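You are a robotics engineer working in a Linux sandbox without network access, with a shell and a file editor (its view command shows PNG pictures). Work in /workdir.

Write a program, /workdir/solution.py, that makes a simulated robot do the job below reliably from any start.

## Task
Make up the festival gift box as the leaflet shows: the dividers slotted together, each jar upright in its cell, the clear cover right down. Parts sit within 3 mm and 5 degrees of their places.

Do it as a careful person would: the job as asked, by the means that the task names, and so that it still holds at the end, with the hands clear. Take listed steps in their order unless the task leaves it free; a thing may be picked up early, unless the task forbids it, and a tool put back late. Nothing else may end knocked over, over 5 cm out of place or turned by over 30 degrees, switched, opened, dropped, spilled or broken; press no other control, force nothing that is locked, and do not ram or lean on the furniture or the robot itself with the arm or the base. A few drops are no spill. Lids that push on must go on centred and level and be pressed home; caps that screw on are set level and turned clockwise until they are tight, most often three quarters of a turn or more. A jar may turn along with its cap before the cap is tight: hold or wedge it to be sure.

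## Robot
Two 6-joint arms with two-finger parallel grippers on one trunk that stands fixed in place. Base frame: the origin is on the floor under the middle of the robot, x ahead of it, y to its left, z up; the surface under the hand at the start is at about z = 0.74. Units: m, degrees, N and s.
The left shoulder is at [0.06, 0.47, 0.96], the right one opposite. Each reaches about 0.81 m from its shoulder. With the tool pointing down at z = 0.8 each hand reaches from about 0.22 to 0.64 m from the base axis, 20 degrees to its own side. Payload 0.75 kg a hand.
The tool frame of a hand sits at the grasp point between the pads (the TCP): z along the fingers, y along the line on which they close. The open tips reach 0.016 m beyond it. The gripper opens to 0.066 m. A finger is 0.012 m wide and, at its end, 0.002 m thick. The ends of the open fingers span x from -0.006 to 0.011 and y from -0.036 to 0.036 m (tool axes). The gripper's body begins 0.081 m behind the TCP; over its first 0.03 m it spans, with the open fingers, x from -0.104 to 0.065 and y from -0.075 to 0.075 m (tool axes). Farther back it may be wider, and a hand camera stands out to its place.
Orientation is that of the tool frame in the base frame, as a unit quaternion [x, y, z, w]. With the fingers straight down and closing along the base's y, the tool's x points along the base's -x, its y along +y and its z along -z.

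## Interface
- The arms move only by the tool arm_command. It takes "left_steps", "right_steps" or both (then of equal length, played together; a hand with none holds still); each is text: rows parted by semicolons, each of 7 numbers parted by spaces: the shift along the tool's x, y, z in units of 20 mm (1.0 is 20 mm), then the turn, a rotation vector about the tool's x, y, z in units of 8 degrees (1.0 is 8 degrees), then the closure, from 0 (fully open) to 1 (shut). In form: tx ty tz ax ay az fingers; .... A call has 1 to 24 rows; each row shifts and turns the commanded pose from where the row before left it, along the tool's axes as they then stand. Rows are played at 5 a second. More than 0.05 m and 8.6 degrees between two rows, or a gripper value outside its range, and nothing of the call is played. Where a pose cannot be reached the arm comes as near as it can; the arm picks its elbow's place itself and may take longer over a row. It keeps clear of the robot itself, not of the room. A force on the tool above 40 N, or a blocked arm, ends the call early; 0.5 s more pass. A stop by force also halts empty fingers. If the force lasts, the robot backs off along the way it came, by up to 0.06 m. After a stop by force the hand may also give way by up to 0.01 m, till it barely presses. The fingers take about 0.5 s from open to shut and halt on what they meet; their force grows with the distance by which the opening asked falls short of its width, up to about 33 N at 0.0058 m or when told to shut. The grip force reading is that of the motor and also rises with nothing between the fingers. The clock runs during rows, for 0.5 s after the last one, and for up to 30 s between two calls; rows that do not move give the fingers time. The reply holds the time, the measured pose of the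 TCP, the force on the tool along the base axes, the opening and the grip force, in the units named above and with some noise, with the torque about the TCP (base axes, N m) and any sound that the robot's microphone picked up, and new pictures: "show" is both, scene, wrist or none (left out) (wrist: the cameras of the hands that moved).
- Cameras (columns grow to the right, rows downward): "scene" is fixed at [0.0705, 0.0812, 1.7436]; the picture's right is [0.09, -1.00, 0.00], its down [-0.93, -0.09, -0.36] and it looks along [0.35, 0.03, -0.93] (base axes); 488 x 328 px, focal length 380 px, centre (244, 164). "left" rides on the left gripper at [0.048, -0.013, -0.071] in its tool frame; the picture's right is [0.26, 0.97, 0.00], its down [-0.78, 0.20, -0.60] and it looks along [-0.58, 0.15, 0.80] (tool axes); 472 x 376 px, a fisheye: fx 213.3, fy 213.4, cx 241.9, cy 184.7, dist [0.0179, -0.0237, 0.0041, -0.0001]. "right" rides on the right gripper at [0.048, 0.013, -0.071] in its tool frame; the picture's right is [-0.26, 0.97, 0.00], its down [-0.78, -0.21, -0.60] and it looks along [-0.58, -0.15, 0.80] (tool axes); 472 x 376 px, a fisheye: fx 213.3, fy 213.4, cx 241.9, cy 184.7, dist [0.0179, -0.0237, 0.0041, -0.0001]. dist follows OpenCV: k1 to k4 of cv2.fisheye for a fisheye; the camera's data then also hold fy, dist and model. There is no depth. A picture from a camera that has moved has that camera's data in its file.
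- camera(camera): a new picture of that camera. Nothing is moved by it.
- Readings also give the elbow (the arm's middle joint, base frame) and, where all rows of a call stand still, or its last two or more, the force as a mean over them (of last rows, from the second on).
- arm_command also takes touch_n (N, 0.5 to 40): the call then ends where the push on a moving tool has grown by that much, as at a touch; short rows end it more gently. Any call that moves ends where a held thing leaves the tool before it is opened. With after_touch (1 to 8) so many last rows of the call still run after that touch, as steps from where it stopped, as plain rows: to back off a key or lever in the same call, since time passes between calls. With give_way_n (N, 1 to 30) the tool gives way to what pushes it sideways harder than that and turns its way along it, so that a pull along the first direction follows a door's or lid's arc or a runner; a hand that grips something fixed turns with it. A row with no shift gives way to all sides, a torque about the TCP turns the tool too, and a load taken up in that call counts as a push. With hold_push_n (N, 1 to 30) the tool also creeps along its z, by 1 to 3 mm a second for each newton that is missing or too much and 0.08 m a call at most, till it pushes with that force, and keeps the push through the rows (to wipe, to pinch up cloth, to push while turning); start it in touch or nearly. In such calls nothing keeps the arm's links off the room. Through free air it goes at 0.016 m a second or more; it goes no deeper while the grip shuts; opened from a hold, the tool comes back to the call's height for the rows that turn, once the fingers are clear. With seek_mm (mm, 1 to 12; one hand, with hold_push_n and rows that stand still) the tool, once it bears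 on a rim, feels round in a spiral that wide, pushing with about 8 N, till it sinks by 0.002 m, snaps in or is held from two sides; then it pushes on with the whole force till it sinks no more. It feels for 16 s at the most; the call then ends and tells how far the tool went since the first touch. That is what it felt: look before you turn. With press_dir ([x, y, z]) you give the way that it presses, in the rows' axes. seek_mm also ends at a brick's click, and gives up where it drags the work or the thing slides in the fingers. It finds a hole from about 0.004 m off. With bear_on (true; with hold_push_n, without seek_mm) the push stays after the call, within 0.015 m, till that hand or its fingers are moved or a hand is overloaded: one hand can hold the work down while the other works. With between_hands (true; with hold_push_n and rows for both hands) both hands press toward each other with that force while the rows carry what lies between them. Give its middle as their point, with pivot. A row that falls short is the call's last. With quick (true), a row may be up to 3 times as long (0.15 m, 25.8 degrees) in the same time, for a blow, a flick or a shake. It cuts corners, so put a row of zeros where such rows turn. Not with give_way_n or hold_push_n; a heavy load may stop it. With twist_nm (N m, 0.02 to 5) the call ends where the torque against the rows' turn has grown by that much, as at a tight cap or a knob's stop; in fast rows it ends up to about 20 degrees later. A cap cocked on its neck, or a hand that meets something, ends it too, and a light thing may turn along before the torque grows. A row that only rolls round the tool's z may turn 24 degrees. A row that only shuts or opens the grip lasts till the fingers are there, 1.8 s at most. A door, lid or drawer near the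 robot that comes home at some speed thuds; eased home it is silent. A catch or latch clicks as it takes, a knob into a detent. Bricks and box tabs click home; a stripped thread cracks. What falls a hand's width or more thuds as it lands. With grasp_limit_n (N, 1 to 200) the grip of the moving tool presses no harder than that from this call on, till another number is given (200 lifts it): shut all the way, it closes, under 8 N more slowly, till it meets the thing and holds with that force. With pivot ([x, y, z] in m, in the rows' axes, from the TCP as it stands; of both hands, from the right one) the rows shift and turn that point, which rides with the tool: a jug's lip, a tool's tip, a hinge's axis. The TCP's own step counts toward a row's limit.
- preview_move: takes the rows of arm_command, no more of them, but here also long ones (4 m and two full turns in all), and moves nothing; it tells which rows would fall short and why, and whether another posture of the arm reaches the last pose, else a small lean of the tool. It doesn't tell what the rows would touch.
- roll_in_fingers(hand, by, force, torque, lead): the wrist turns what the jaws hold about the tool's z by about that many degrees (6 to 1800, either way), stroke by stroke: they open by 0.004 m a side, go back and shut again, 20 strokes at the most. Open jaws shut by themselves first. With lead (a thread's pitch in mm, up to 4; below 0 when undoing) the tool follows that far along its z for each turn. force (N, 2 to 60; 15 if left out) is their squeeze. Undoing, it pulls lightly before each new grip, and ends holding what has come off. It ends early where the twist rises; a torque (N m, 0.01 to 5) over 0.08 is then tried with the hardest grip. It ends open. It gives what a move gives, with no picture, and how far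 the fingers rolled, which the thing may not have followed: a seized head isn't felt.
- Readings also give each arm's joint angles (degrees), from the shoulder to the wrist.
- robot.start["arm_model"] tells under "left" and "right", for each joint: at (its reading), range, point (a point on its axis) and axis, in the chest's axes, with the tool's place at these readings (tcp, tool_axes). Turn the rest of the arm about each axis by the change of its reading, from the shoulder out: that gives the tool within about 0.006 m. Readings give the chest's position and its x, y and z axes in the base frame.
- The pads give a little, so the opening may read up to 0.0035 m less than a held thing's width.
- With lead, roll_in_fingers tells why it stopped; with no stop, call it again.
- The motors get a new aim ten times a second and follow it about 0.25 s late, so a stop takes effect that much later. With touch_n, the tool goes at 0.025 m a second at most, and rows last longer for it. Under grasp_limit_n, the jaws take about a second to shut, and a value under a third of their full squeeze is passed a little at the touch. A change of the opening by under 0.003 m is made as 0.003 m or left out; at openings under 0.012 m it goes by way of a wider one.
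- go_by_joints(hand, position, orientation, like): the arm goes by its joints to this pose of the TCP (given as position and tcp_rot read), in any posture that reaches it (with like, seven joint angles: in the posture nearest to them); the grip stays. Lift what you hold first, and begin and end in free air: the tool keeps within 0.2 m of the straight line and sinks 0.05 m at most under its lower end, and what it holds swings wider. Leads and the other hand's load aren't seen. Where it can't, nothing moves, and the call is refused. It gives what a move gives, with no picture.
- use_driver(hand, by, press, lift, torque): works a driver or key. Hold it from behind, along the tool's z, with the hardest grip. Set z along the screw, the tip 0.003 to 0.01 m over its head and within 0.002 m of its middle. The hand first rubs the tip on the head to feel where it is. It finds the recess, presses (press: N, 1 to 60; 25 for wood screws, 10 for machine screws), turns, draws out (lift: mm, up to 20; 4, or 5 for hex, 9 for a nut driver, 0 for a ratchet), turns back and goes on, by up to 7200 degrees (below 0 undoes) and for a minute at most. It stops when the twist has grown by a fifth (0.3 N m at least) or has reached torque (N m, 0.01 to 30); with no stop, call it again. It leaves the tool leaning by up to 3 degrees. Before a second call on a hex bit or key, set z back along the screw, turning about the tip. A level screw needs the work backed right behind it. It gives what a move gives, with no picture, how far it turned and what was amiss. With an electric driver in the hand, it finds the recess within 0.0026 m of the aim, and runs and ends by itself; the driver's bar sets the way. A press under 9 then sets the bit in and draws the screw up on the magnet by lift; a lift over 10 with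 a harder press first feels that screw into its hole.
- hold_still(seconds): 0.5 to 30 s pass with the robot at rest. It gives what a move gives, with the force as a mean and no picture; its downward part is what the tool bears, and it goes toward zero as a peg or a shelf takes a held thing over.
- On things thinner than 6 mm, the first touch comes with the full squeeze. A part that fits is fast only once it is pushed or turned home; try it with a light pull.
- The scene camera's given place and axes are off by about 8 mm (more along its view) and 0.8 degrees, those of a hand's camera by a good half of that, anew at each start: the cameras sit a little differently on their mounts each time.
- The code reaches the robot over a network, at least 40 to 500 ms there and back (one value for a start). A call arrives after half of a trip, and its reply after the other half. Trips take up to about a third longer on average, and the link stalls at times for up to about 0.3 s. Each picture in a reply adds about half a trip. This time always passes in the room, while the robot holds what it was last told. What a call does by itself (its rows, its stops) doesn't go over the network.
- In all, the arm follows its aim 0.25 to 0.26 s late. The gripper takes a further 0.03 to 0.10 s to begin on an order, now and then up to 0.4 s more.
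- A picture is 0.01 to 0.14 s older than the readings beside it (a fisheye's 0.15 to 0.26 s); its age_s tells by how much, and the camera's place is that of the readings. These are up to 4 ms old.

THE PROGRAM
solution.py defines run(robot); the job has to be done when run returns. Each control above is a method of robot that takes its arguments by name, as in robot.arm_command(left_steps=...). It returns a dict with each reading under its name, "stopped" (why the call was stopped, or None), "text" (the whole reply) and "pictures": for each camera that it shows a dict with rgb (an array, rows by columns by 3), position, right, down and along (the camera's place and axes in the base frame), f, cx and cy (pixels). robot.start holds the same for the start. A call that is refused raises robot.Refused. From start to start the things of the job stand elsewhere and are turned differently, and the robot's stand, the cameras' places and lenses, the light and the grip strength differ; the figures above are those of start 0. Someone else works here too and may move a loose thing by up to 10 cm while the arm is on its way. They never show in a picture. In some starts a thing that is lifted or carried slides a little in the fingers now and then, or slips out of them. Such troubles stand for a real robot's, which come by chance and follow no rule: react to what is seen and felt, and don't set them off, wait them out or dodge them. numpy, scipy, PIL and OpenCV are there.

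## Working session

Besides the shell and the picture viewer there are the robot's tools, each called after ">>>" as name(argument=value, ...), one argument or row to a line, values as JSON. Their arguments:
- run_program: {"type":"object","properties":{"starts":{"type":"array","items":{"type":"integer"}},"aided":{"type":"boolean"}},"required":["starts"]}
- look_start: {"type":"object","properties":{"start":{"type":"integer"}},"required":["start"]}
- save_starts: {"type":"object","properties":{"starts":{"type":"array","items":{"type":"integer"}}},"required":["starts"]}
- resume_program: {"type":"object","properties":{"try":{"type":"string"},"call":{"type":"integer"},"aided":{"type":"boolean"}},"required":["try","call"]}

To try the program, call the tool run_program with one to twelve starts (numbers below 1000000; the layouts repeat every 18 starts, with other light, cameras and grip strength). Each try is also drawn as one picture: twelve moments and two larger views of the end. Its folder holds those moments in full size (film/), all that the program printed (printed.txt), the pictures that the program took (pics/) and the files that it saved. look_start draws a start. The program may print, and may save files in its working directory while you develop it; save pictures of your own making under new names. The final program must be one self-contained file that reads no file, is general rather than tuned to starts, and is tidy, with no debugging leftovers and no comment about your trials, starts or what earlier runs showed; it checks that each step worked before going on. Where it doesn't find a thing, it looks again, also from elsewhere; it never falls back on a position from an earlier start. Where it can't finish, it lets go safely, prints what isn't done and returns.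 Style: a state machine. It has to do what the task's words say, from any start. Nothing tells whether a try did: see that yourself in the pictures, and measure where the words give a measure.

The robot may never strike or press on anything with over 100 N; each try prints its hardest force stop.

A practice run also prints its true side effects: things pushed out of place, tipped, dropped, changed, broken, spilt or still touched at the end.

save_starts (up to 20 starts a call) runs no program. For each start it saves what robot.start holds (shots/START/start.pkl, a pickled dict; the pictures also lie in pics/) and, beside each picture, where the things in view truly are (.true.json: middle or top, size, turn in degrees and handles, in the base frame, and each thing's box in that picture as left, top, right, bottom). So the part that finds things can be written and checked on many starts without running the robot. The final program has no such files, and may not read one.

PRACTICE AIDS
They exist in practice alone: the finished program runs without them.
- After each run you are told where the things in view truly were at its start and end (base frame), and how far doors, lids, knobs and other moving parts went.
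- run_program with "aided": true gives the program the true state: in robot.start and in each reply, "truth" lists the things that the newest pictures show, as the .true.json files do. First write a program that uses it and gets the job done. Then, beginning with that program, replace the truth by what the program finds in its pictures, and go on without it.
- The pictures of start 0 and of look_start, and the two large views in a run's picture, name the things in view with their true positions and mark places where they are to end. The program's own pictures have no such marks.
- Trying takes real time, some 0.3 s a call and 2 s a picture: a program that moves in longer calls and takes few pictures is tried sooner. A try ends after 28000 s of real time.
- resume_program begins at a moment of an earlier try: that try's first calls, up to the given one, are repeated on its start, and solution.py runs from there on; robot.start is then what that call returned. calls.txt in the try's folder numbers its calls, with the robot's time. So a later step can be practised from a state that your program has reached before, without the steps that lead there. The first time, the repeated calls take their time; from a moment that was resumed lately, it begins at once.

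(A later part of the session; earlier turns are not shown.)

```bash
cd /workdir && wc -l src/*.py *.py && cat src/10_geometry.py src/20_view.py
```

```text
    68 src/10_geometry.py
   295 src/20_view.py
    35 src/25_plan.py
   192 src/30_things.py
   196 src/40_arm.py
   101 src/50_scene.py
   332 src/60_job.py
     6 a1.py
    68 base0.py
     8 build.py
    27 c1.py
     9 crop.py
    42 dbg.py
    41 dv.py
    20 e1.py
    48 f1.py
    52 g1.py
    19 g2.py
    18 g3.py
    11 g4.py
    46 k1.py
    28 k2.py
    22 k3.py
    19 k4.py
    29 kin.py
  1219 lib.py
    16 mont.py
     7 ov.py
    27 sheet.py
  1263 solution.py
    14 t1.py
    21 t2.py
     7 t3.py
    90 vis0.py
  4396 total
import cv2
import numpy as np
from scipy.spatial.transform import Rotation

MM = 1e-3
DEG = np.pi / 180
TABLE_Z = 0.74
UP = np.array([0.0, 0.0, 1.0])


# ---------------------------------------------------------------- poses

def rot(vector):
    return cv2.Rodrigues(np.asarray(vector, float))[0]


def rotvec(matrix):
    return Rotation.from_matrix(matrix).as_rotvec()


def pose(position=(0, 0, 0), rotation=None):
    out = np.eye(4)
    out[:3, 3] = position
    if rotation is not None:
        out[:3, :3] = rotation
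    return out


def flat(x, y, z=0.0, yaw=0.0):
    """A level pose."""
    return pose((x, y, z), rot(UP * yaw))


def inv(t):
    return pose(-t[:3, :3].T @ t[:3, 3], t[:3, :3].T)


def apply(t, points):
    return np.asarray(points, float) @ t[:3, :3].T + t[:3, 3]


def to_pose(six):
    return pose(six[:3], rot(six[3:]))


def to_six(t):
    return np.r_[t[:3, 3], rotvec(t[:3, :3])]


def yaw_of(t):
    return np.arctan2(t[1, 0], t[0, 0])


def wrap(angle, period=2 * np.pi):
    return (angle + period / 2) % period - period / 2


def unit(v):
    return v / (np.linalg.norm(v, axis=-1, keepdims=True) + 1e-12)


def ramp(x, zero, one):
    return np.clip((x - zero) / (one - zero), 0, 1)


def hand_down(heading=0.0, lean=0.0):
    """Fingers down with the camera looking towards heading; lean brings the wrist to the camera's side."""
    return rot(UP * heading) @ np.diag([-1.0, 1.0, -1.0]) @ rot([0, -lean, 0])


# ---------------------------------------------------------------- pictures

# Hue (degrees, in log chromaticity against the table's colour), its half width, and the saturation range.
PAINTS = {
    "red": (11, 17, 0.22, 9.0),
    "pink": (33, 14, 0.25, 0.9),
    "orange": (-33, 14, 0.40, 9.0),
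    "wood": (-60, 24, 0.16, 9.0),
    "gold": (-82, 14, 0.42, 9.0),
    "blue": (122, 24, 0.28, 9.0),
}


def disc(radius):
    return cv2.getStructuringElement(cv2.MORPH_ELLIPSE, (2 * radius + 1, 2 * radius + 1))


class View:
    """One picture with its lens and soft colour masks."""

    def __init__(self, picture, white=None):
        self.rgb = picture["rgb"].astype(np.float32)
        self.height, self.width = self.rgb.shape[:2]
        self.focal = np.array([picture["f"], picture.get("fy", picture["f"])])
        self.centre = np.array([picture["cx"], picture["cy"]]) - 0.5
        self.dist = picture.get("dist")
        u, _, vt = np.linalg.svd(np.array([picture["right"], picture["down"], picture["along"]]).T)
        self.read_pose = pose(picture["position"], u @ vt)
        self.soft = cv2.GaussianBlur(self.rgb, (0, 0), 0.6)
        self.white = self.table_colour() if white is None else white
        log = np.log((self.soft + 4) / (self.white + 4))
        a, b = log[..., 0] - log[..., 1], log[..., 2] - log[..., 1]
        self.hue, self.saturation = np.degrees(np.arctan2(b, a)), np.hypot(a, b)
        self.value = (self.soft / self.white).max(-1)
        self.paleness = (self.soft / self.white).min(-1).astype(np.float32)
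        self.yellowness = (-a - b).astype(np.float32)
        self.masks = {}
        self.open = self.unhidden()

    def pixels(self, points):
        """Camera-frame points to pixels."""
        if self.dist is None:
            return points[..., :2] / np.maximum(points[..., 2:], 1e-3) * self.focal + self.centre
        r = np.maximum(np.hypot(points[..., 0], points[..., 1]), 1e-9)
        theta = np.minimum(np.arctan2(r, points[..., 2]), 1.6)
        return points[..., :2] * (theta * self.stretch(theta) / r)[..., None] * self.focal + self.centre

    def rays(self, pixels):
        m = (np.asarray(pixels, float) - self.centre) / self.focal
        if self.dist is None:
            return unit(np.concatenate([m, np.ones_like(m[..., :1])], -1))
        theta = radius = np.maximum(np.linalg.norm(m, axis=-1), 1e-9)
        for _ in range(6):
            theta = radius / self.stretch(theta)
        return np.concatenate([m * (np.sin(theta) / radius)[..., None], np.cos(theta)[..., None]], -1)

    def stretch(self, theta):
        k, t2 = self.dist, theta * theta
        return 1 + t2 * (k[0] + t2 * (k[1] + t2 * (k[2] + t2 * k[3])))

    def grid(self):
        return np.stack(np.meshgrid(np.arange(self.width), np.arange(self.height)), -1)

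    def table_colour(self):
        """The commonest bright, nearly grey colour where the table should be."""
        rays = self.rays(self.grid()[::3, ::3]) @ self.read_pose[:3, :3].T
        eye = self.read_pose[:3, 3]
        spots = eye + rays * ((TABLE_Z - eye[2]) / np.minimum(rays[..., 2], -1e-3))[..., None]
        colours = self.soft[::3, ::3][(np.abs(spots[..., 0] - 0.47) < 0.17) & (np.abs(spots[..., 1]) < 0.55)]
        colours = colours[np.ptp(colours, axis=1) < 0.3 * colours[:, 1]]
        colours = colours[colours[:, 1] > 0.65 * np.percentile(colours[:, 1], 90)]
        return np.median(colours, axis=0)

    def unhidden(self):
        """1 where the picture shows the room, 0 on the black fingers and outside the lens' circle."""
        if self.dist is None:
            return np.ones(self.rgb.shape[:2], np.float32)
        grid = self.grid()
        dark = (self.value < 0.42) & (self.saturation < 0.3) | (self.value < 0.06)
        dark &= grid[..., 1] > 95
        dark = cv2.morphologyEx(dark.astype(np.uint8), cv2.MORPH_OPEN, np.ones((3, 3), np.uint8))
        outside = np.linalg.norm(grid - np.array([self.width, self.height]) / 2, axis=-1) > 0.478 * self.width
        return (1 - np.maximum(dark, outside)).astype(np.float32)

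    def mask(self, paint):
        if paint not in self.masks:
            hue, spread, low, high = PAINTS[paint]
            mask = (ramp(np.abs(wrap(self.hue - hue, 360)), spread + 4, spread - 4)
                    * ramp(self.saturation, 0.7 * low, 1.3 * low)
                    * (self.saturation < high) * (self.value > 0.06)).astype(np.float32)
            if paint == "red":
                # The gold band round the box counts as box.
                closed = cv2.morphologyEx(mask, cv2.MORPH_CLOSE, disc(9))
                mask = np.maximum(mask, closed * ramp(self.saturation, 0.2, 0.3)).astype(np.float32)
            self.masks[paint] = mask
        return self.masks[paint]

    @staticmethod
    def sample(image, pixels):
        """Bilinear samples; zero outside the picture."""
        count = pixels.size // 2
        padded = np.zeros((max(1, -(-count // 1024)) * 1024, 2), np.float32)
        padded[:count] = pixels.reshape(-1, 2)
        out = cv2.remap(image, padded.reshape(-1, 1024, 2), None, cv2.INTER_LINEAR)
        return out.reshape((-1,) + image.shape[2:])[:count].reshape(pixels.shape[:-1] + image.shape[2:])

    def across(self, points, tangents):
        """Pixels of camera-frame points, and the picture's normals to their tangents."""
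        at = self.pixels(points)
        along = unit(self.pixels(points + 1e-4 * tangents) - at)
        return at, np.c_[-along[:, 1], along[:, 0]]

    def profiles(self, image, at, normals, offsets):
        along = np.c_[normals[:, 1], -normals[:, 0]][:, None]
        line = at[:, None] + offsets[None, :, None] * normals[:, None]
        return sum(self.sample(image, line + k * along) for k in (-1, 0, 1)) / 3


# ---------------------------------------------------------------- fitting models to edges

def best_peaks(strength, merit, offsets, reach):
    """For each profile the sub-pixel offset of its best peak, and whether it has one."""
    peak = np.zeros(strength.shape, bool)
    peak[:, 1:-1] = (strength[:, 1:-1] >= strength[:, :-2]) & (strength[:, 1:-1] > strength[:, 2:])
    score = peak * merit * (np.abs(offsets) <= reach) * np.exp(-0.5 * (offsets / (0.7 * reach)) ** 2)
    rows, k = np.arange(len(score)), np.clip(score.argmax(1), 1, len(offsets) - 2)
    a, b, c = strength[rows, k - 1], strength[rows, k], strength[rows, k + 1]
    step = offsets[1] - offsets[0]
    return offsets[k] + step / 2 * (a - c) / np.minimum(a - 2 * b + c, -1e-6), score[rows, k] > 0


def find_steps(view, at, normals, reach, suits, clear=True):
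    """Looks along the normals for colour steps. suits(sides) rates each place, where sides(image) gives
    the image's values just before and just behind it."""
    offsets = np.arange(-np.ceil(reach) - 3, np.ceil(reach) + 3.1, 0.5)
    colour = view.profiles(view.rgb, at, normals, offsets)
    slope = np.linalg.norm(colour[:, 2:] - colour[:, :-2], axis=-1)
    slope = (slope[:, 2:-4] + 2 * slope[:, 3:-3] + slope[:, 4:-2]) / 4

    def sides(image):
        values = view.profiles(image, at, normals, offsets)
        return values[:, :-8], values[:, 8:]

    merit = np.sqrt(slope) * (slope > 3.5) * suits(sides)
    if clear:
        merit *= np.minimum(*sides(view.open)) > 0.7
    return best_peaks(slope, merit, offsets[4:-4], reach)


def find_lines(view, image, at, normals, reach, half_width, least):
    """Looks along the normals for thin bright lines of the image."""
    gap = int(round(2 * half_width))
    offsets = np.arange(-np.ceil(reach) - 1 - gap / 2, np.ceil(reach) + 1.1 + gap / 2, 0.5)
    values = view.profiles(image, at, normals, offsets)
    middle, before, behind = values[:, gap:-gap], values[:, :-2 * gap], values[:, 2 * gap:]
    height = middle - np.maximum(before, behind)
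    seen = view.profiles(view.open, at, normals, offsets)
    merit = np.sqrt(np.maximum(height, 0)) * (height > least)
    merit *= np.minimum(seen[:, :-2 * gap], seen[:, 2 * gap:]) > 0.7
    return best_peaks(2 * middle - before - behind, merit, offsets[gap:-gap], reach)


class Matches:
    """Model points with the picture's edges that were found for them."""

    def __init__(self, view, points, at, normals, found, weights=1.0):
        shifts, good = found
        self.expected = int((view.sample(view.open, at) > 0.9).sum())
        self.points, self.normals = points[good], normals[good]
        self.targets = at[good] + shifts[good, None] * normals[good]
        self.weights = (weights * np.ones(len(points)))[good]

    def __add__(self, other):
        for name in ("points", "normals", "targets", "weights"):
            setattr(self, name, np.concatenate([getattr(self, name), getattr(other, name)]))
        self.expected += other.expected
        return self

    def residuals(self, view, t):
        return ((view.pixels(apply(t, self.points)) - self.targets) * self.normals).sum(1)


class Fit:
    """A model's pose in the camera's frame, refined from a guess with a covariance.

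    Corrections are shifts and turns in the model's own frame. `info` is what the picture alone tells."""

    def __init__(self, view, model, guess, covariance, reaches, start=None):
        prior = np.linalg.inv(covariance)
        self.six = np.zeros(6) if start is None else np.array(start, float)
        for reach in reaches:
            matches = model.match(view, guess @ to_pose(self.six), reach)
            scale = max(0.35, reach / 5)
            for _ in range(4):
                error = matches.residuals(view, guess @ to_pose(self.six))
                slopes = np.stack([matches.residuals(view, guess @ to_pose(self.six + step)) - error
                                   for step in np.eye(6) * 1e-6], 1) / 1e-6
                weights = matches.weights / (1 + (error / scale) ** 2) / (2.5 * scale) ** 2
                self.info = slopes.T @ (slopes * weights[:, None])
                self.pull = self.info @ self.six - slopes.T @ (weights * error)
                self.six = np.linalg.solve(self.info + prior, self.pull)
        self.pose = guess @ to_pose(self.six)
        self.matches = matches
        self.errors = matches.residuals(view, self.pose)
        self.support = float(np.exp(-0.5 * (self.errors / 0.7) ** 2).sum())
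        self.share = self.support / max(matches.expected, 1)
        self.surprise = float(self.six @ prior @ self.six)


def best_fit(view, model, guess, covariance, reaches, tries=1):
    """The best supported of several fits that begin at different places around the guess."""
    spread = np.linalg.cholesky(covariance)
    starts = np.random.RandomState(0).randn(tries, 6) @ spread.T * 0.8
    starts[0] = 0
    fits = [Fit(view, model, guess, covariance, reaches, start) for start in starts]
    return max(fits, key=lambda fit: fit.support - fit.surprise)


def spread(*sigmas):
    """A covariance from three sigmas in mm and three in degrees."""
    return np.diag((np.array(sigmas, float) * np.repeat([MM, DEG], 3)) ** 2)


class Solid:
    """Blocks (low corner, high corner in mm, paint) whose visible edges are fitted to pictures.

    Blocks without paint only hide things."""

    def __init__(self, blocks, spacing=4.0):
        corners = np.array([block[:2] for block in blocks], float)
        self.low, self.high = corners.min(1) * MM, corners.max(1) * MM
        self.paints = np.array([block[2] for block in blocks] + [""])
        samples = []
        for low, high, paint in zip(self.low, self.high, self.paints):
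            for axis in range(3 if paint else 0):
                count = int(np.ceil((high[axis] - low[axis]) / MM / spacing))
                count = count if count > 2 else count + 1
                for a in (low, high):
                    for b in (low, high):
                        row = np.zeros((count, 4))
                        row[:, axis] = np.linspace(low[axis], high[axis], count + 2)[1:-1]
                        row[:, (axis + 1) % 3], row[:, (axis + 2) % 3] = a[(axis + 1) % 3], b[(axis + 2) % 3]
                        row[:, 3] = axis
                        samples.append(row)
        samples = np.unique(np.vstack(samples).round(6), axis=0)
        self.points, self.tangents = samples[:, :3], np.eye(3)[samples[:, 3].astype(int)]

    def cast(self, eye, rays):
        """Distance, paint and face axis of the first block that each ray meets."""
        inverse = (1 / np.where(np.abs(rays) < 1e-9, 1e-9, rays)).astype(np.float32).T[:, :, None]
        a = (self.low - eye).astype(np.float32).T[:, None] * inverse
        b = (self.high - eye).astype(np.float32).T[:, None] * inverse
        enter = np.minimum(a, b)
        first = enter.max(0)
        first[(first > np.maximum(a, b).min(0)) | (first < 0)] = 9
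        rows, block = np.arange(len(rays)), first.argmin(1)
        distance = first[rows, block]
        return distance, np.where(distance < 9, block, -1), enter[:, rows, block].argmax(0)

    def match(self, view, t, reach):
        every = slice(None, None, 2 if reach > 4 else 1)
        points, tangents = self.points[every], self.tangents[every]
        at, normals = view.across(apply(t, points), tangents @ t[:3, :3].T)
        eye = inv(t)[:3, 3]
        distance = np.linalg.norm(points - eye, axis=1)
        keep = (np.abs(at - view.centre) < view.centre + reach).all(1)
        keep[keep] = self.cast(eye, unit(points[keep] - eye))[0] > distance[keep] - 0.3 * MM
        points, at, normals, distance = points[keep], at[keep], normals[keep], distance[keep]
        (da, ba, fa), (db, bb, fb) = (self.cast(eye, view.rays(at + k * normals) @ t[:3, :3]) for k in (-1.2, 1.2))
        pa, pb = self.paints[ba], self.paints[bb]
        outline = pa != pb
        top_a = (fa == 2) & ((fb != 2) | (da < db - 8 * MM))
        top_b = (fb == 2) & ((fa != 2) | (db < da - 8 * MM))
        keep = outline | (top_a ^ top_b) & (pa != "") & (reach <= 8)
        keep &= np.minimum(da, db) > distance - 6 * MM
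        keep &= ~((ba >= 0) & (pa == "") & (da < db)) & ~((bb >= 0) & (pb == "") & (db < da))
        front = np.where(pa == "", pb, np.where(pb == "", pa, np.where(da < db, pa, pb)))
        sign = np.where(outline, np.where(front == pa, 1, -1), np.where(top_a, 1, -1))[keep, None]
        weights = np.where(points[:, 2] > self.low[:, 2].min() + 7 * MM, 1.0, np.where(outline, 0.6, 0.15))[keep]
        outline, front = outline[keep, None], front[keep]

        def suits(sides):
            light_a, light_b = sides(view.value)
            merit = np.zeros(light_a.shape, np.float32)
            for paint in set(front):
                a, b = sides(view.mask(paint))
                rating = np.where(outline, ramp(sign * (a - b), 0.2, 0.7),
                                  (sign * (light_a - light_b) > 0.02) * ramp(np.minimum(a, b), 0.2, 0.6))
                merit += rating * (front == paint)[:, None]
            return merit

        found = find_steps(view, at[keep], normals[keep], reach, suits)
        return Matches(view, points[keep], at[keep], normals[keep], found, weights)
```

```bash
cd /workdir && cat src/25_plan.py src/30_things.py
```

```text
# ---------------------------------------------------------------- searching the table from above

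CELL = 2.5 * MM
PLAN_X, PLAN_Y = np.arange(0.15, 0.78, CELL), np.arange(-0.56, 0.60, CELL)


def plan(view, camera, image, height):
    """The image as it lies on the level plane that many mm over the table, and where that plane is seen."""
    x, y = np.meshgrid(PLAN_X, PLAN_Y, indexing="ij")
    pixels = view.pixels(apply(inv(camera), np.stack([x, y, np.full_like(x, TABLE_Z + height * MM)], -1)))
    seen = view.sample(view.open, pixels)
    return view.sample(image, pixels) * seen, seen


def footprint(view, camera, image, heights):
    """1 where the image is set at all of these heights, -1 where it is clear at any, 0 where unseen."""
    plans = [plan(view, camera, image, height) for height in heights]
    return np.min([value for value, _ in plans], 0) - np.max([seen - value for value, seen in plans], 0)


def search(evidence, shape, size, yaws):
    """Score (1 at best) and level pose at which shape(x, y), in mm and within size, suits the evidence best."""
    axis = np.arange(-int(size * MM / CELL), int(size * MM / CELL) + 1) * CELL / MM
    x, y = np.meshgrid(axis, axis, indexing="ij")
    best = (-9.0, None)
    for yaw in yaws:
        c, s = np.cos(yaw), np.sin(yaw)
        kernel = shape(c * x + s * y, c * y - s * x).astype(np.float32)
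        kernel /= 2 * np.where(kernel > 0, kernel[kernel > 0].sum(), -kernel[kernel < 0].sum())
        _, score, _, (j, i) = cv2.minMaxLoc(cv2.filter2D(evidence, -1, kernel, borderType=cv2.BORDER_CONSTANT))
        if score > best[0]:
            best = (score, flat(PLAN_X[i], PLAN_Y[j], TABLE_Z, yaw))
    return best


# ---------------------------------------------------------------- the things (mm)

PLINTH, PLINTH_TOP = 94.0, 4.0
WALL_IN, GROOVE_END, WALL_OUT, RIM, FLOOR = 78.4, 82.3, 85.7, 35.0, 5.5
GROOVE_AT, GROOVE_WIDTH = 26.62, 4.1


def quarter_turns(blocks):
    out = []
    for k in range(4):
        turn = rot(UP * k * 90 * DEG).round()
        out += [(turn @ low, turn @ high, paint) for low, high, paint in blocks]
    return out


def box_blocks():
    a, b = GROOVE_AT - GROOVE_WIDTH / 2, GROOVE_AT + GROOVE_WIDTH / 2
    side = [((GROOVE_END, -WALL_OUT, PLINTH_TOP), (WALL_OUT, WALL_OUT, RIM), "red")]
    side += [((WALL_IN, y0, FLOOR), (GROOVE_END, y1, RIM - 0.3), "red")
             for y0, y1 in ((-GROOVE_END, -b), (-a, a), (b, WALL_IN))]
    return quarter_turns(side) + [((-PLINTH, -PLINTH, 0), (PLINTH, PLINTH, PLINTH_TOP), "red"),
                                  ((-GROOVE_END, -GROOVE_END, 1), (GROOVE_END, GROOVE_END, FLOOR), "red")]


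def search_box(view, camera, before=None):
    """The box's rough pose, turned by quarters to be nearest to the one before."""
    def shape(x, y):
        r = np.maximum(np.abs(x), np.abs(y))
        return 1.0 * ((r > 74) & (r < 88)) - 1.0 * ((r > 93) & (r < 108))

    score, place = search(footprint(view, camera, view.mask("red"), (2, RIM)), shape, 150, np.arange(-45, 45, 3) * DEG)
    if score < 0.3:
        return None
    yaw = 0.0 if before is None else yaw_of(before)
    return flat(*place[:3, 3], yaw + wrap(yaw_of(place) - yaw, 90 * DEG))


class Fingers:
    """The outlines of the two fingertips in the tool's frame."""

    OUTLINE = np.array([(14.7, 12.6, -13.6), (8.4, 0.3, 16.4), (-1.4, -0.1, 15.5), (-11.6, 2.6, -14.5)])

    def __init__(self, opening):
        points, tangents = [], []
        for side in (1, -1):
            corners = (self.OUTLINE + [0, opening / 2, 0]) * [1, side, 1] * MM
            for a, b, count in zip(corners, corners[1:], (14, 6, 14)):
                points += list(np.linspace(a, b, count + 2)[1:-1])
                tangents += [unit(b - a) * side] * count
        self.points, self.tangents = np.array(points), np.array(tangents)

    def match(self, view, t, reach):
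        def suits(sides):
            before, behind = sides(view.open)
            return ramp(behind - before, 0.2, 0.7)

        at, normals = view.across(apply(t, self.points), self.tangents @ t[:3, :3].T)
        matches = Matches(view, self.points, at, normals, find_steps(view, at, normals, reach, suits, clear=False))
        matches.expected = len(at)
        return matches


LENGTH, THICKNESS, HEIGHT, SLOT_WIDTH = 163.0, 3.0, 28.0, 4.6
BOARD_HALF, BOARD_TOP, RAIL_TOP = np.array([170.0, 100.0]), 10.0, 19.0
RACK = (-150.0, -115.0, -80.0, -45.0)


def divider_blocks(slots_up):
    """A divider lies along its x; its origin is the middle of its lower edge."""
    a, b, t = GROOVE_AT - SLOT_WIDTH / 2, GROOVE_AT + SLOT_WIDTH / 2, THICKNESS / 2
    whole, cut = ((0, HEIGHT / 2), (HEIGHT / 2, HEIGHT))[::1 if slots_up else -1]
    spans = [(-LENGTH / 2, LENGTH / 2, whole), (-LENGTH / 2, -b, cut), (-a, a, cut), (b, LENGTH / 2, cut)]
    return [((x0, -t, z0), (x1, t, z1), "gold") for x0, x1, (z0, z1) in spans]


def board_blocks(racked):
    """The board with the dividers that stand in those places of its rack."""
    blocks = [((*-BOARD_HALF, 0), (*BOARD_HALF, BOARD_TOP), "wood")]
    for k in racked:
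        blocks.append(((RACK[k] - THICKNESS / 2, -LENGTH / 2, RAIL_TOP),
                       (RACK[k] + THICKNESS / 2, LENGTH / 2, BOARD_TOP + HEIGHT), "gold"))
    return blocks


def search_board(view, camera, before=None):
    def shape(x, y):
        r = np.maximum(np.abs(x) - BOARD_HALF[0], np.abs(y) - BOARD_HALF[1])
        return 1.0 * ((r > -30) & (r < -2)) - 1.0 * ((r > 4) & (r < 24))

    evidence = footprint(view, camera, np.maximum(view.mask("wood"), view.mask("gold")), (2, BOARD_TOP))
    score, place = search(evidence, shape, 230, np.arange(-44, 45, 2) * DEG)
    return place if score > 0.3 else None


JAR_RADIUS, JAR_HEIGHT, LID_HEIGHT, RING_RADIUS, TRAY_FLOOR, TRAY_MARGIN = 22.5, 52.0, 12.0, 18.6, 4.0, 42.0


class Lid:
    """A jar's lid with its white ring; the origin is the middle of its top."""

    def __init__(self, paint):
        self.paint = paint
        angles = np.arange(48) * 2 * np.pi / 48
        self.outward = np.c_[np.cos(angles), np.sin(angles), np.zeros(48)]
        self.tangents = np.cross(UP, self.outward)

    def match(self, view, t, reach):
        def suits(sides):
            inside, outside = sides(view.mask(self.paint))
            return ramp(inside - outside, 0.2, 0.7)

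        eye, tangents = inv(t)[:3, 3], self.tangents @ t[:3, :3].T
        near = self.outward @ eye > JAR_RADIUS * MM
        points = (self.outward * JAR_RADIUS - UP * np.where(near, LID_HEIGHT, 1.5)[:, None]) * MM
        at, normals = view.across(apply(t, points), tangents)
        matches = Matches(view, points, at, normals, find_steps(view, at, normals, reach, suits), 0.3)
        if reach <= 5:
            points = self.outward * RING_RADIUS * MM
            at, normals = view.across(apply(t, points), tangents)
            half_width = np.clip(1.1 * MM * view.focal[0] / np.linalg.norm(eye), 1.5, 3.5)
            found = find_lines(view, view.paleness, at, normals, reach, half_width, 0.02)
            matches += Matches(view, points, at, normals, found)
        return matches


def search_lids(view, camera, height):
    """Paints and rough places of the lids whose tops are about that many mm over the table."""
    axis = np.arange(-13, 14) * CELL / MM
    radius = np.hypot(*np.meshgrid(axis, axis))
    inside, around = 1.0 * (radius < 19), 1.0 * ((radius > 26) & (radius < 31))
    kernel = (inside / inside.sum() - 0.5 * around / around.sum()).astype(np.float32) / 1.5
    lids = []
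    for paint in ("pink", "orange", "blue"):
        mask = cv2.morphologyEx(view.mask(paint), cv2.MORPH_CLOSE, disc(2))
        scores = cv2.filter2D(footprint(view, camera, mask, (height - 9, height)), -1, kernel)
        for _ in range(6):
            _, score, _, (j, i) = cv2.minMaxLoc(scores)
            if score < 0.45:
                break
            lids.append((score, paint, np.array([PLAN_X[i], PLAN_Y[j], TABLE_Z + height * MM])))
            cv2.circle(scores, (j, i), 15, 0, -1)
    return [lid[1:] for lid in sorted(lids, key=lambda lid: -lid[0])]


COVER_HALF, COVER_TOP, RIBBON_HALF, BOW_TOP = 89.5, 59.0, 6.0, 79.0


class Cover:
    """The clear cover's gold edges and ribbons; the origin is the middle of its lower rim."""

    def __init__(self):
        h, top, r = COVER_HALF, COVER_TOP, RIBBON_HALF
        self.wires = self.samples([((h, -h, z), (h, h, z), 24) for z in (0.5, top)])
        self.ribbons = self.samples([((24, -r, top), (h, -r, top), 12), ((h, r, top), (24, r, top), 12)])

    @staticmethod
    def samples(segments):
        points, tangents = [], []
        for k in range(4):
            for a, b, count in segments:
                a, b = np.array([a, b]) @ rot(UP * k * 90 * DEG).T * MM
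                points += list(np.linspace(a, b, count + 2)[1:-1])
                tangents += [unit(b - a)] * count
        return np.array(points), np.array(tangents)

    def match(self, view, t, reach):
        def suits(sides):
            inside, outside = sides(view.mask("gold"))
            return ramp(inside - outside, 0.2, 0.7)

        points, tangents = self.ribbons
        at, normals = view.across(apply(t, points), tangents @ t[:3, :3].T)
        matches = Matches(view, points, at, normals, find_steps(view, at, normals, reach, suits))
        points, tangents = self.wires
        at, normals = view.across(apply(t, points), tangents @ t[:3, :3].T)
        half_width = np.clip(1.6 * MM * view.focal[0] / np.linalg.norm(t[:3, 3]), 2, 3.5)
        found = find_lines(view, view.yellowness, at, normals, reach, half_width, 0.05)
        return matches + Matches(view, points, at, normals, found)


def search_cover(view, camera, height):
    """The rough pose of the cover whose rim is about that many mm over the table."""
    def shape(x, y):
        across, along = np.minimum(np.abs(x), np.abs(y)), np.maximum(np.abs(x), np.abs(y))
        return (along < 85) * (1.0 * ((across < 5) | (np.hypot(x, y) < 12)) - 1.0 * ((across > 11) & (along > 30)
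                                                                                    & (across < 24)))

    evidence = footprint(view, camera, view.mask("gold"), (height + COVER_TOP,))
    score, place = search(evidence, shape, 100, np.arange(-45, 45, 3) * DEG)
    return pose(UP * height * MM) @ place if score > 0.25 else None
```

```bash
cd /workdir && cat src/40_arm.py src/50_scene.py
```

```text
# ---------------------------------------------------------------- the arms

OPEN = 66.0
REACH = 0.580
JOINTS = [0, 1, 3, 4, 5, 6]
MASSES = np.array([0.8, 0.9, 0.9])
DEAD_BAND = np.array([0.17, 1.15, 0.48, 0.14, 0.19, 0.28]) * DEG


class Trouble(Exception):
    """A step did not work."""


class Arm:
    """One arm: its kinematics, its readings, and moves that make up for the joints' friction.

    `errors` (joint offsets, sag under load, camera mount) turn read poses into true ones; the Scene learns them."""

    ERROR_SIGMAS = np.r_[np.array([1.0, 1.0, 1.0, 2.5, 2.5, 2.5]) * DEG, np.array([0.1, 0.1, 0.3]) * DEG,
                         np.array([4, 4, 7]) * MM, np.full(3, 0.5 * DEG)]

    def __init__(self, robot, side):
        self.robot, self.side = robot, side
        start, model = robot.start, robot.start["arm_model"][side]
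        chest = pose(start["chest position"], np.array(start["chest axes"]).T)
        self.zero = np.radians(model["at"])[JOINTS]
        self.limits = np.radians(model["range"])[JOINTS]
        self.points = apply(chest, np.array(model["point"])[JOINTS])
        self.axes = unit(np.array(model["axis"])[JOINTS] @ chest[:3, :3].T)
        self.tip = chest @ pose(model["tcp"], Rotation.from_matrix(np.array(model["tool_axes"]).T).as_matrix())
        self.shoulder = self.points[1]
        self.errors = np.zeros(len(self.ERROR_SIGMAS))
        self.white = None
        view = View(start["pictures"][side])
        self.mount = inv(self.read_pose(start)) @ view.read_pose
        self.take(start)
        self.command, self.opening = self.read_pose(start), OPEN
        # Per joint: where the dead band of (command - angle) is centred, its half width, and their covariance.
        self.band = np.c_[np.zeros(6), DEAD_BAND]
        self.band_cov = np.array([np.diag([0.4 * DEG, 0.3 * width]) ** 2 for width in DEAD_BAND])

    # ---- kinematics

    def chain(self, q):
        """The tool's pose, its Jacobian and the joints' gravity torques."""
        turn, shift, axes, points = np.eye(3), np.zeros(3), [], []
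        for axis, point, angle in zip(self.axes, self.points, q - self.zero):
            axes.append(turn @ axis)
            points.append(turn @ point + shift)
            turn = turn @ rot(axis * angle)
            shift = points[-1] - turn @ point
        tool, axes, points = pose(shift, turn) @ self.tip, np.array(axes), np.array(points)
        centres = (points[[1, 2, 4]] + [points[2], points[4], tool[:3, 3]]) / 2
        levers = centres[None] - points[:, None]
        moments = (axes[:, 1, None] * levers[..., 0] - axes[:, 0, None] * levers[..., 1]) * 9.81 * MASSES
        torques = (moments * (np.arange(6)[:, None] < [2, 4, 6])).sum(1)
        return tool, np.vstack([np.cross(axes, tool[:3, 3] - points).T, axes.T]), torques

    def solve(self, target, q):
        scale = np.repeat([1, 0.2], 3)
        for _ in range(40):
            tool, jacobian, _ = self.chain(q)
            error = np.r_[target[:3, 3] - tool[:3, 3], rotvec(target[:3, :3] @ tool[:3, :3].T)] * scale
            if np.linalg.norm(error) < 1e-6:
                return q
            jacobian = jacobian * scale[:, None]
            step = np.linalg.solve(jacobian.T @ jacobian + 1e-6 * np.eye(6), jacobian.T @ error)
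            q = q + step * min(1, 0.3 / np.abs(step).max())
        raise Trouble(f"the {self.side} arm cannot reach there")

    def bend(self, q, errors):
        """True less read joint angles."""
        bend = errors[:6].copy()
        bend[[1, 2, 4]] += errors[6:9] * self.chain(q)[2][[1, 2, 4]]
        return bend

    def tool(self, q=None, errors=None):
        q, errors = self.q if q is None else q, self.errors if errors is None else errors
        return self.chain(q + self.bend(q, errors))[0]

    def lens(self, errors=None):
        """The camera's pose in the tool's frame."""
        return self.mount @ to_pose((self.errors if errors is None else errors)[9:])

    def joints_for(self, target, q):
        """The readings at which the tool is truly at the target."""
        true = self.solve(target, q + self.bend(q, self.errors))
        q = true - self.bend(true, self.errors)
        if ((q < self.limits[:, 0]) | (q > self.limits[:, 1])).any():
            raise Trouble(f"the {self.side} arm's joints cannot go there")
        return q

    def stretch(self, target):
        return np.linalg.norm(apply(target, [0, 0, -0.2]) - self.shoulder)

    def azimuth(self, position):
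        return np.arctan2(position[1] - self.shoulder[1], position[0] - self.shoulder[0])

    def lean_for(self, position, heading, least=0.0):
        """The least lean with which the hand reaches the position."""
        leans = np.arange(least, 45 * DEG, DEG)
        stretches = np.array([self.stretch(pose(position, hand_down(heading, lean))) for lean in leans])
        return leans[np.argmax(stretches <= max(REACH, stretches.min()))]

    def down_at(self, position, heading=None, least=0.0):
        heading = self.azimuth(position) if heading is None else heading
        return pose(position, hand_down(heading, self.lean_for(position, heading, least)))

    # ---- readings

    def read_pose(self, reply):
        return pose(reply[self.side + "_position"], Rotation.from_quat(reply[self.side + "_tcp_rot"]).as_matrix())

    def take(self, reply):
        self.q = self.solve(self.read_pose(reply), np.radians(reply[self.side + "_joint angles"])[JOINTS])
        self.width = reply[self.side + "_gripper_width"] / MM
        self.stopped = reply.get("stopped")

    def view(self, reply=None):
        """A new picture from the hand's camera, or the one in the reply."""
        reply = reply or self.robot.camera(camera=self.side)
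        self.take(reply)
        view = View(reply["pictures"][self.side], self.white)
        view.arm, view.q, view.opening = self, self.solve(view.read_pose @ inv(self.mount), self.q), self.width
        self.white = view.white
        return view

    # ---- moves

    def slack(self, q, direction):
        """What the command must lead the joints by to move them in these directions (-1 to 1)."""
        extra = np.array([0, 0.16 * DEG * (self.chain(q)[2][1] - 8), 0, 0, 0, 0])
        return self.band[:, 0] - extra + direction * np.maximum(self.band[:, 1] + extra, 0)

    def learn(self, direction, shortfall):
        """A Kalman step for each joint's dead band."""
        for j in np.nonzero(np.abs(direction) > 0.99)[0]:
            h = np.array([1.0, direction[j]])
            gain = self.band_cov[j] @ h / (h @ self.band_cov[j] @ h + (0.12 * DEG) ** 2)
            self.band[j] += gain * np.clip(shortfall[j], -2 * DEG, 2 * DEG)
            self.band_cov[j] -= np.outer(gain, h @ self.band_cov[j])

    def play(self, commands, **options):
        """Sends joint commands as rows."""
        for first in range(0, len(commands), 24):
            rows = []
            for q in commands[first:first + 24]:
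                target = self.chain(q)[0]
                row = (to_six(inv(self.command) @ target) / np.repeat([0.02, 8 * DEG], 3)).round(5)
                self.command = self.command @ to_pose(row * np.repeat([0.02, 8 * DEG], 3))
                rows.append(" ".join(f"{value:.5f}" for value in np.r_[row, 1 - self.opening / OPEN]))
            reply = self.robot.arm_command(**{self.side + "_steps": "; ".join(rows)}, **options)
            self.take(reply)
            if self.stopped:
                self.command = self.read_pose(reply)
                self.band_cov[:, 0, 0] += DEAD_BAND ** 2
                raise Trouble(f"the {self.side} arm was stopped: {self.stopped}")

    def move(self, *targets, step=30.0, free=True):
        """Straight through true poses, at most `step` mm a row. In free air the arm learns its friction."""
        path, directions, start = [self.q], [], self.tool()
        for target in targets:
            shift, turn = target[:3, 3] - start[:3, 3], rotvec(start[:3, :3].T @ target[:3, :3])
            count = int(np.ceil(1.5 * max(np.linalg.norm(shift) / (step * MM),
                                          np.linalg.norm(turn) / (min(step / 4, 6.5) * DEG), 0.1)))
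            shares = np.linspace(0, 1, count + 1)
            shares = shares * shares * (3 - 2 * shares)
            for share, part in zip(shares[1:], np.diff(shares)):
                path.append(self.joints_for(pose(start[:3, 3] + shift * share, start[:3, :3] @ rot(turn * share)),
                                            path[-1]))
                directions.append(np.clip((path[-1] - path[-2]) / part / (0.07 * DEG), -1, 1))
            start = target
        commands = [q + self.slack(q, direction) for q, direction in zip(path, [0.8 * directions[0]] + directions)]
        self.band_cov[:, 0, 0] += (0.03 * DEG) ** 2 + (0.008 * np.abs(np.diff(path, axis=0)).sum()) ** 2 / 4
        self.band_cov[:, 1, 1] += (0.02 * DEAD_BAND) ** 2
        self.play(commands + [commands[-1]] * 2 + [path[-1] + self.slack(path[-1], 0)])
        if free:
            self.learn(directions[-1], path[-1] - self.q)

    def miss(self, target):
        """How far (mm) the tool, or what lies within a hand's width of it, is off the target."""
        six = to_six(inv(target) @ self.tool())
        return np.hypot(np.linalg.norm(six[:3]), 0.06 * np.linalg.norm(six[3:])) / MM

    def reach(self, *targets, within=1.0, step=30.0):
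        self.move(*targets, step=step)
        for _ in range(4):
            if self.miss(targets[-1]) < within:
                break
            self.move(targets[-1], step=10)

    def grip(self, opening, **options):
        self.opening = opening
        self.play([self.q + self.slack(self.q, 0)] * 4, **options)


# ---------------------------------------------------------------- what is known of the scene

def camera_of(view, errors=None):
    return view.arm.tool(view.q, errors) @ view.arm.lens(errors)


def reaches_for(view, guess, covariance, size):
    """Shrinking search widths (pixels) for a model of that size (mm) with that uncertainty."""
    sigmas = np.sqrt(np.diag(covariance))
    doubt = (sigmas[:3].max() + 0.5 * size * MM * sigmas[3:].max()) * view.focal[0] / np.linalg.norm(guess[:3, 3])
    return [reach for reach in (30, 24, 18, 12, 8, 5) if reach < 2.5 * doubt] + [4, 3, 2, 2]


class Scene:
    """One Kalman filter for the errors of both arms and the level poses of the landmarks."""

    SLOP = spread(0.6, 0.6, 0.6, 0.2, 0.2, 0.2)

    def __init__(self, arms, landmarks):
        count = len(Arm.ERROR_SIGMAS)
        self.slots = {arm: np.arange(count) + k * count for k, arm in enumerate(arms)}
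        self.slots.update({name: np.arange(3) + len(arms) * count + 3 * k for k, name in enumerate(landmarks)})
        self.state = np.zeros(len(arms) * count + 3 * len(landmarks))
        self.cov = np.diag(np.r_[np.tile(Arm.ERROR_SIGMAS, len(arms)), np.ones(3 * len(landmarks))] ** 2)
        self.found = set()

    def where(self, name, state=None):
        x, y, yaw = (self.state if state is None else state)[self.slots[name]]
        return flat(x, y, TABLE_Z, yaw)

    def put(self, name, place, doubt=15.0):
        """Starts a landmark anew, within about that many mm."""
        slot = self.slots[name]
        self.state[slot] = place[0, 3], place[1, 3], yaw_of(place)
        self.cov[slot], self.cov[:, slot] = 0, 0
        self.found.add(name)
        self.loosen(name, doubt)

    def loosen(self, name, doubt):
        """The landmark may have been nudged by about that many mm."""
        slot = self.slots[name]
        self.cov[slot, slot] += (doubt * MM * np.array([1, 1, 5])) ** 2

    def slopes(self, predict, slots, state):
        back, out = inv(predict(state)), np.zeros((6, len(state)))
        for k in slots:
            out[:, k] = to_six(back @ predict(state + 1e-6 * (np.arange(len(state)) == k))) / 1e-6
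        return out

    def absorb(self, arm, predict, slots, fit):
        noise = np.linalg.inv(fit.info + 1e-3 * np.eye(6)) + self.SLOP
        state = self.state
        for _ in range(2):
            h = self.slopes(predict, slots, state)
            gain = self.cov @ h.T @ np.linalg.inv(h @ self.cov @ h.T + noise)
            state = self.state + gain @ (to_six(inv(predict(state)) @ fit.pose) + h @ (state - self.state))
        self.state, self.cov = state, self.cov - gain @ h @ self.cov
        self.cov = (self.cov + self.cov.T) / 2
        self.cov[self.slots[arm], self.slots[arm]] += (0.015 * Arm.ERROR_SIGMAS) ** 2 * (np.arange(15) < 6)
        for each in self.slots:
            if isinstance(each, Arm):
                each.errors = self.state[self.slots[each]]

    def measure(self, view, model, predict, slots, least, size, tries=1):
        """Fits the model where it is predicted; a fit that at least that share of its edges bear out is taken in."""
        h = self.slopes(predict, slots, self.state)
        guess, covariance = predict(self.state), h @ self.cov @ h.T + 4 * self.SLOP
        reaches = reaches_for(view, guess, covariance, size)
        fit = best_fit(view, model, guess, covariance, reaches, tries if len(reaches) > 5 else 1)
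        note("measure", view, fit)
        if fit.share < least or fit.support < 40 or fit.surprise > 40:
            return None
        self.absorb(view.arm, predict, slots, fit)
        return fit

    def measure_fingers(self, view):
        arm = view.arm
        return self.measure(view, Fingers(view.opening), lambda state: inv(arm.lens(state[self.slots[arm]])),
                            self.slots[arm][9:], 0.6, 30, tries=3)

    def sight(self, view, name, model, finder, least):
        """The landmark's pose as this picture shows it, or None. It is searched for if it is not where it was."""
        slot = self.slots[view.arm]

        def measure():
            return self.measure(view, model, lambda state: inv(camera_of(view, state[slot])) @ self.where(name, state),
                                np.r_[slot, self.slots[name]], least, 100, tries=4)

        fit = measure() if name in self.found else None
        if fit is None:
            kept = self.state.copy(), self.cov.copy(), set(self.found)
            place = finder(view, camera_of(view), self.where(name) if name in self.found else None)
            if place is not None:
                self.put(name, place)
                fit = measure()
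            if fit is None:
                self.state, self.cov, self.found = kept
                return None
        return camera_of(view) @ fit.pose
```

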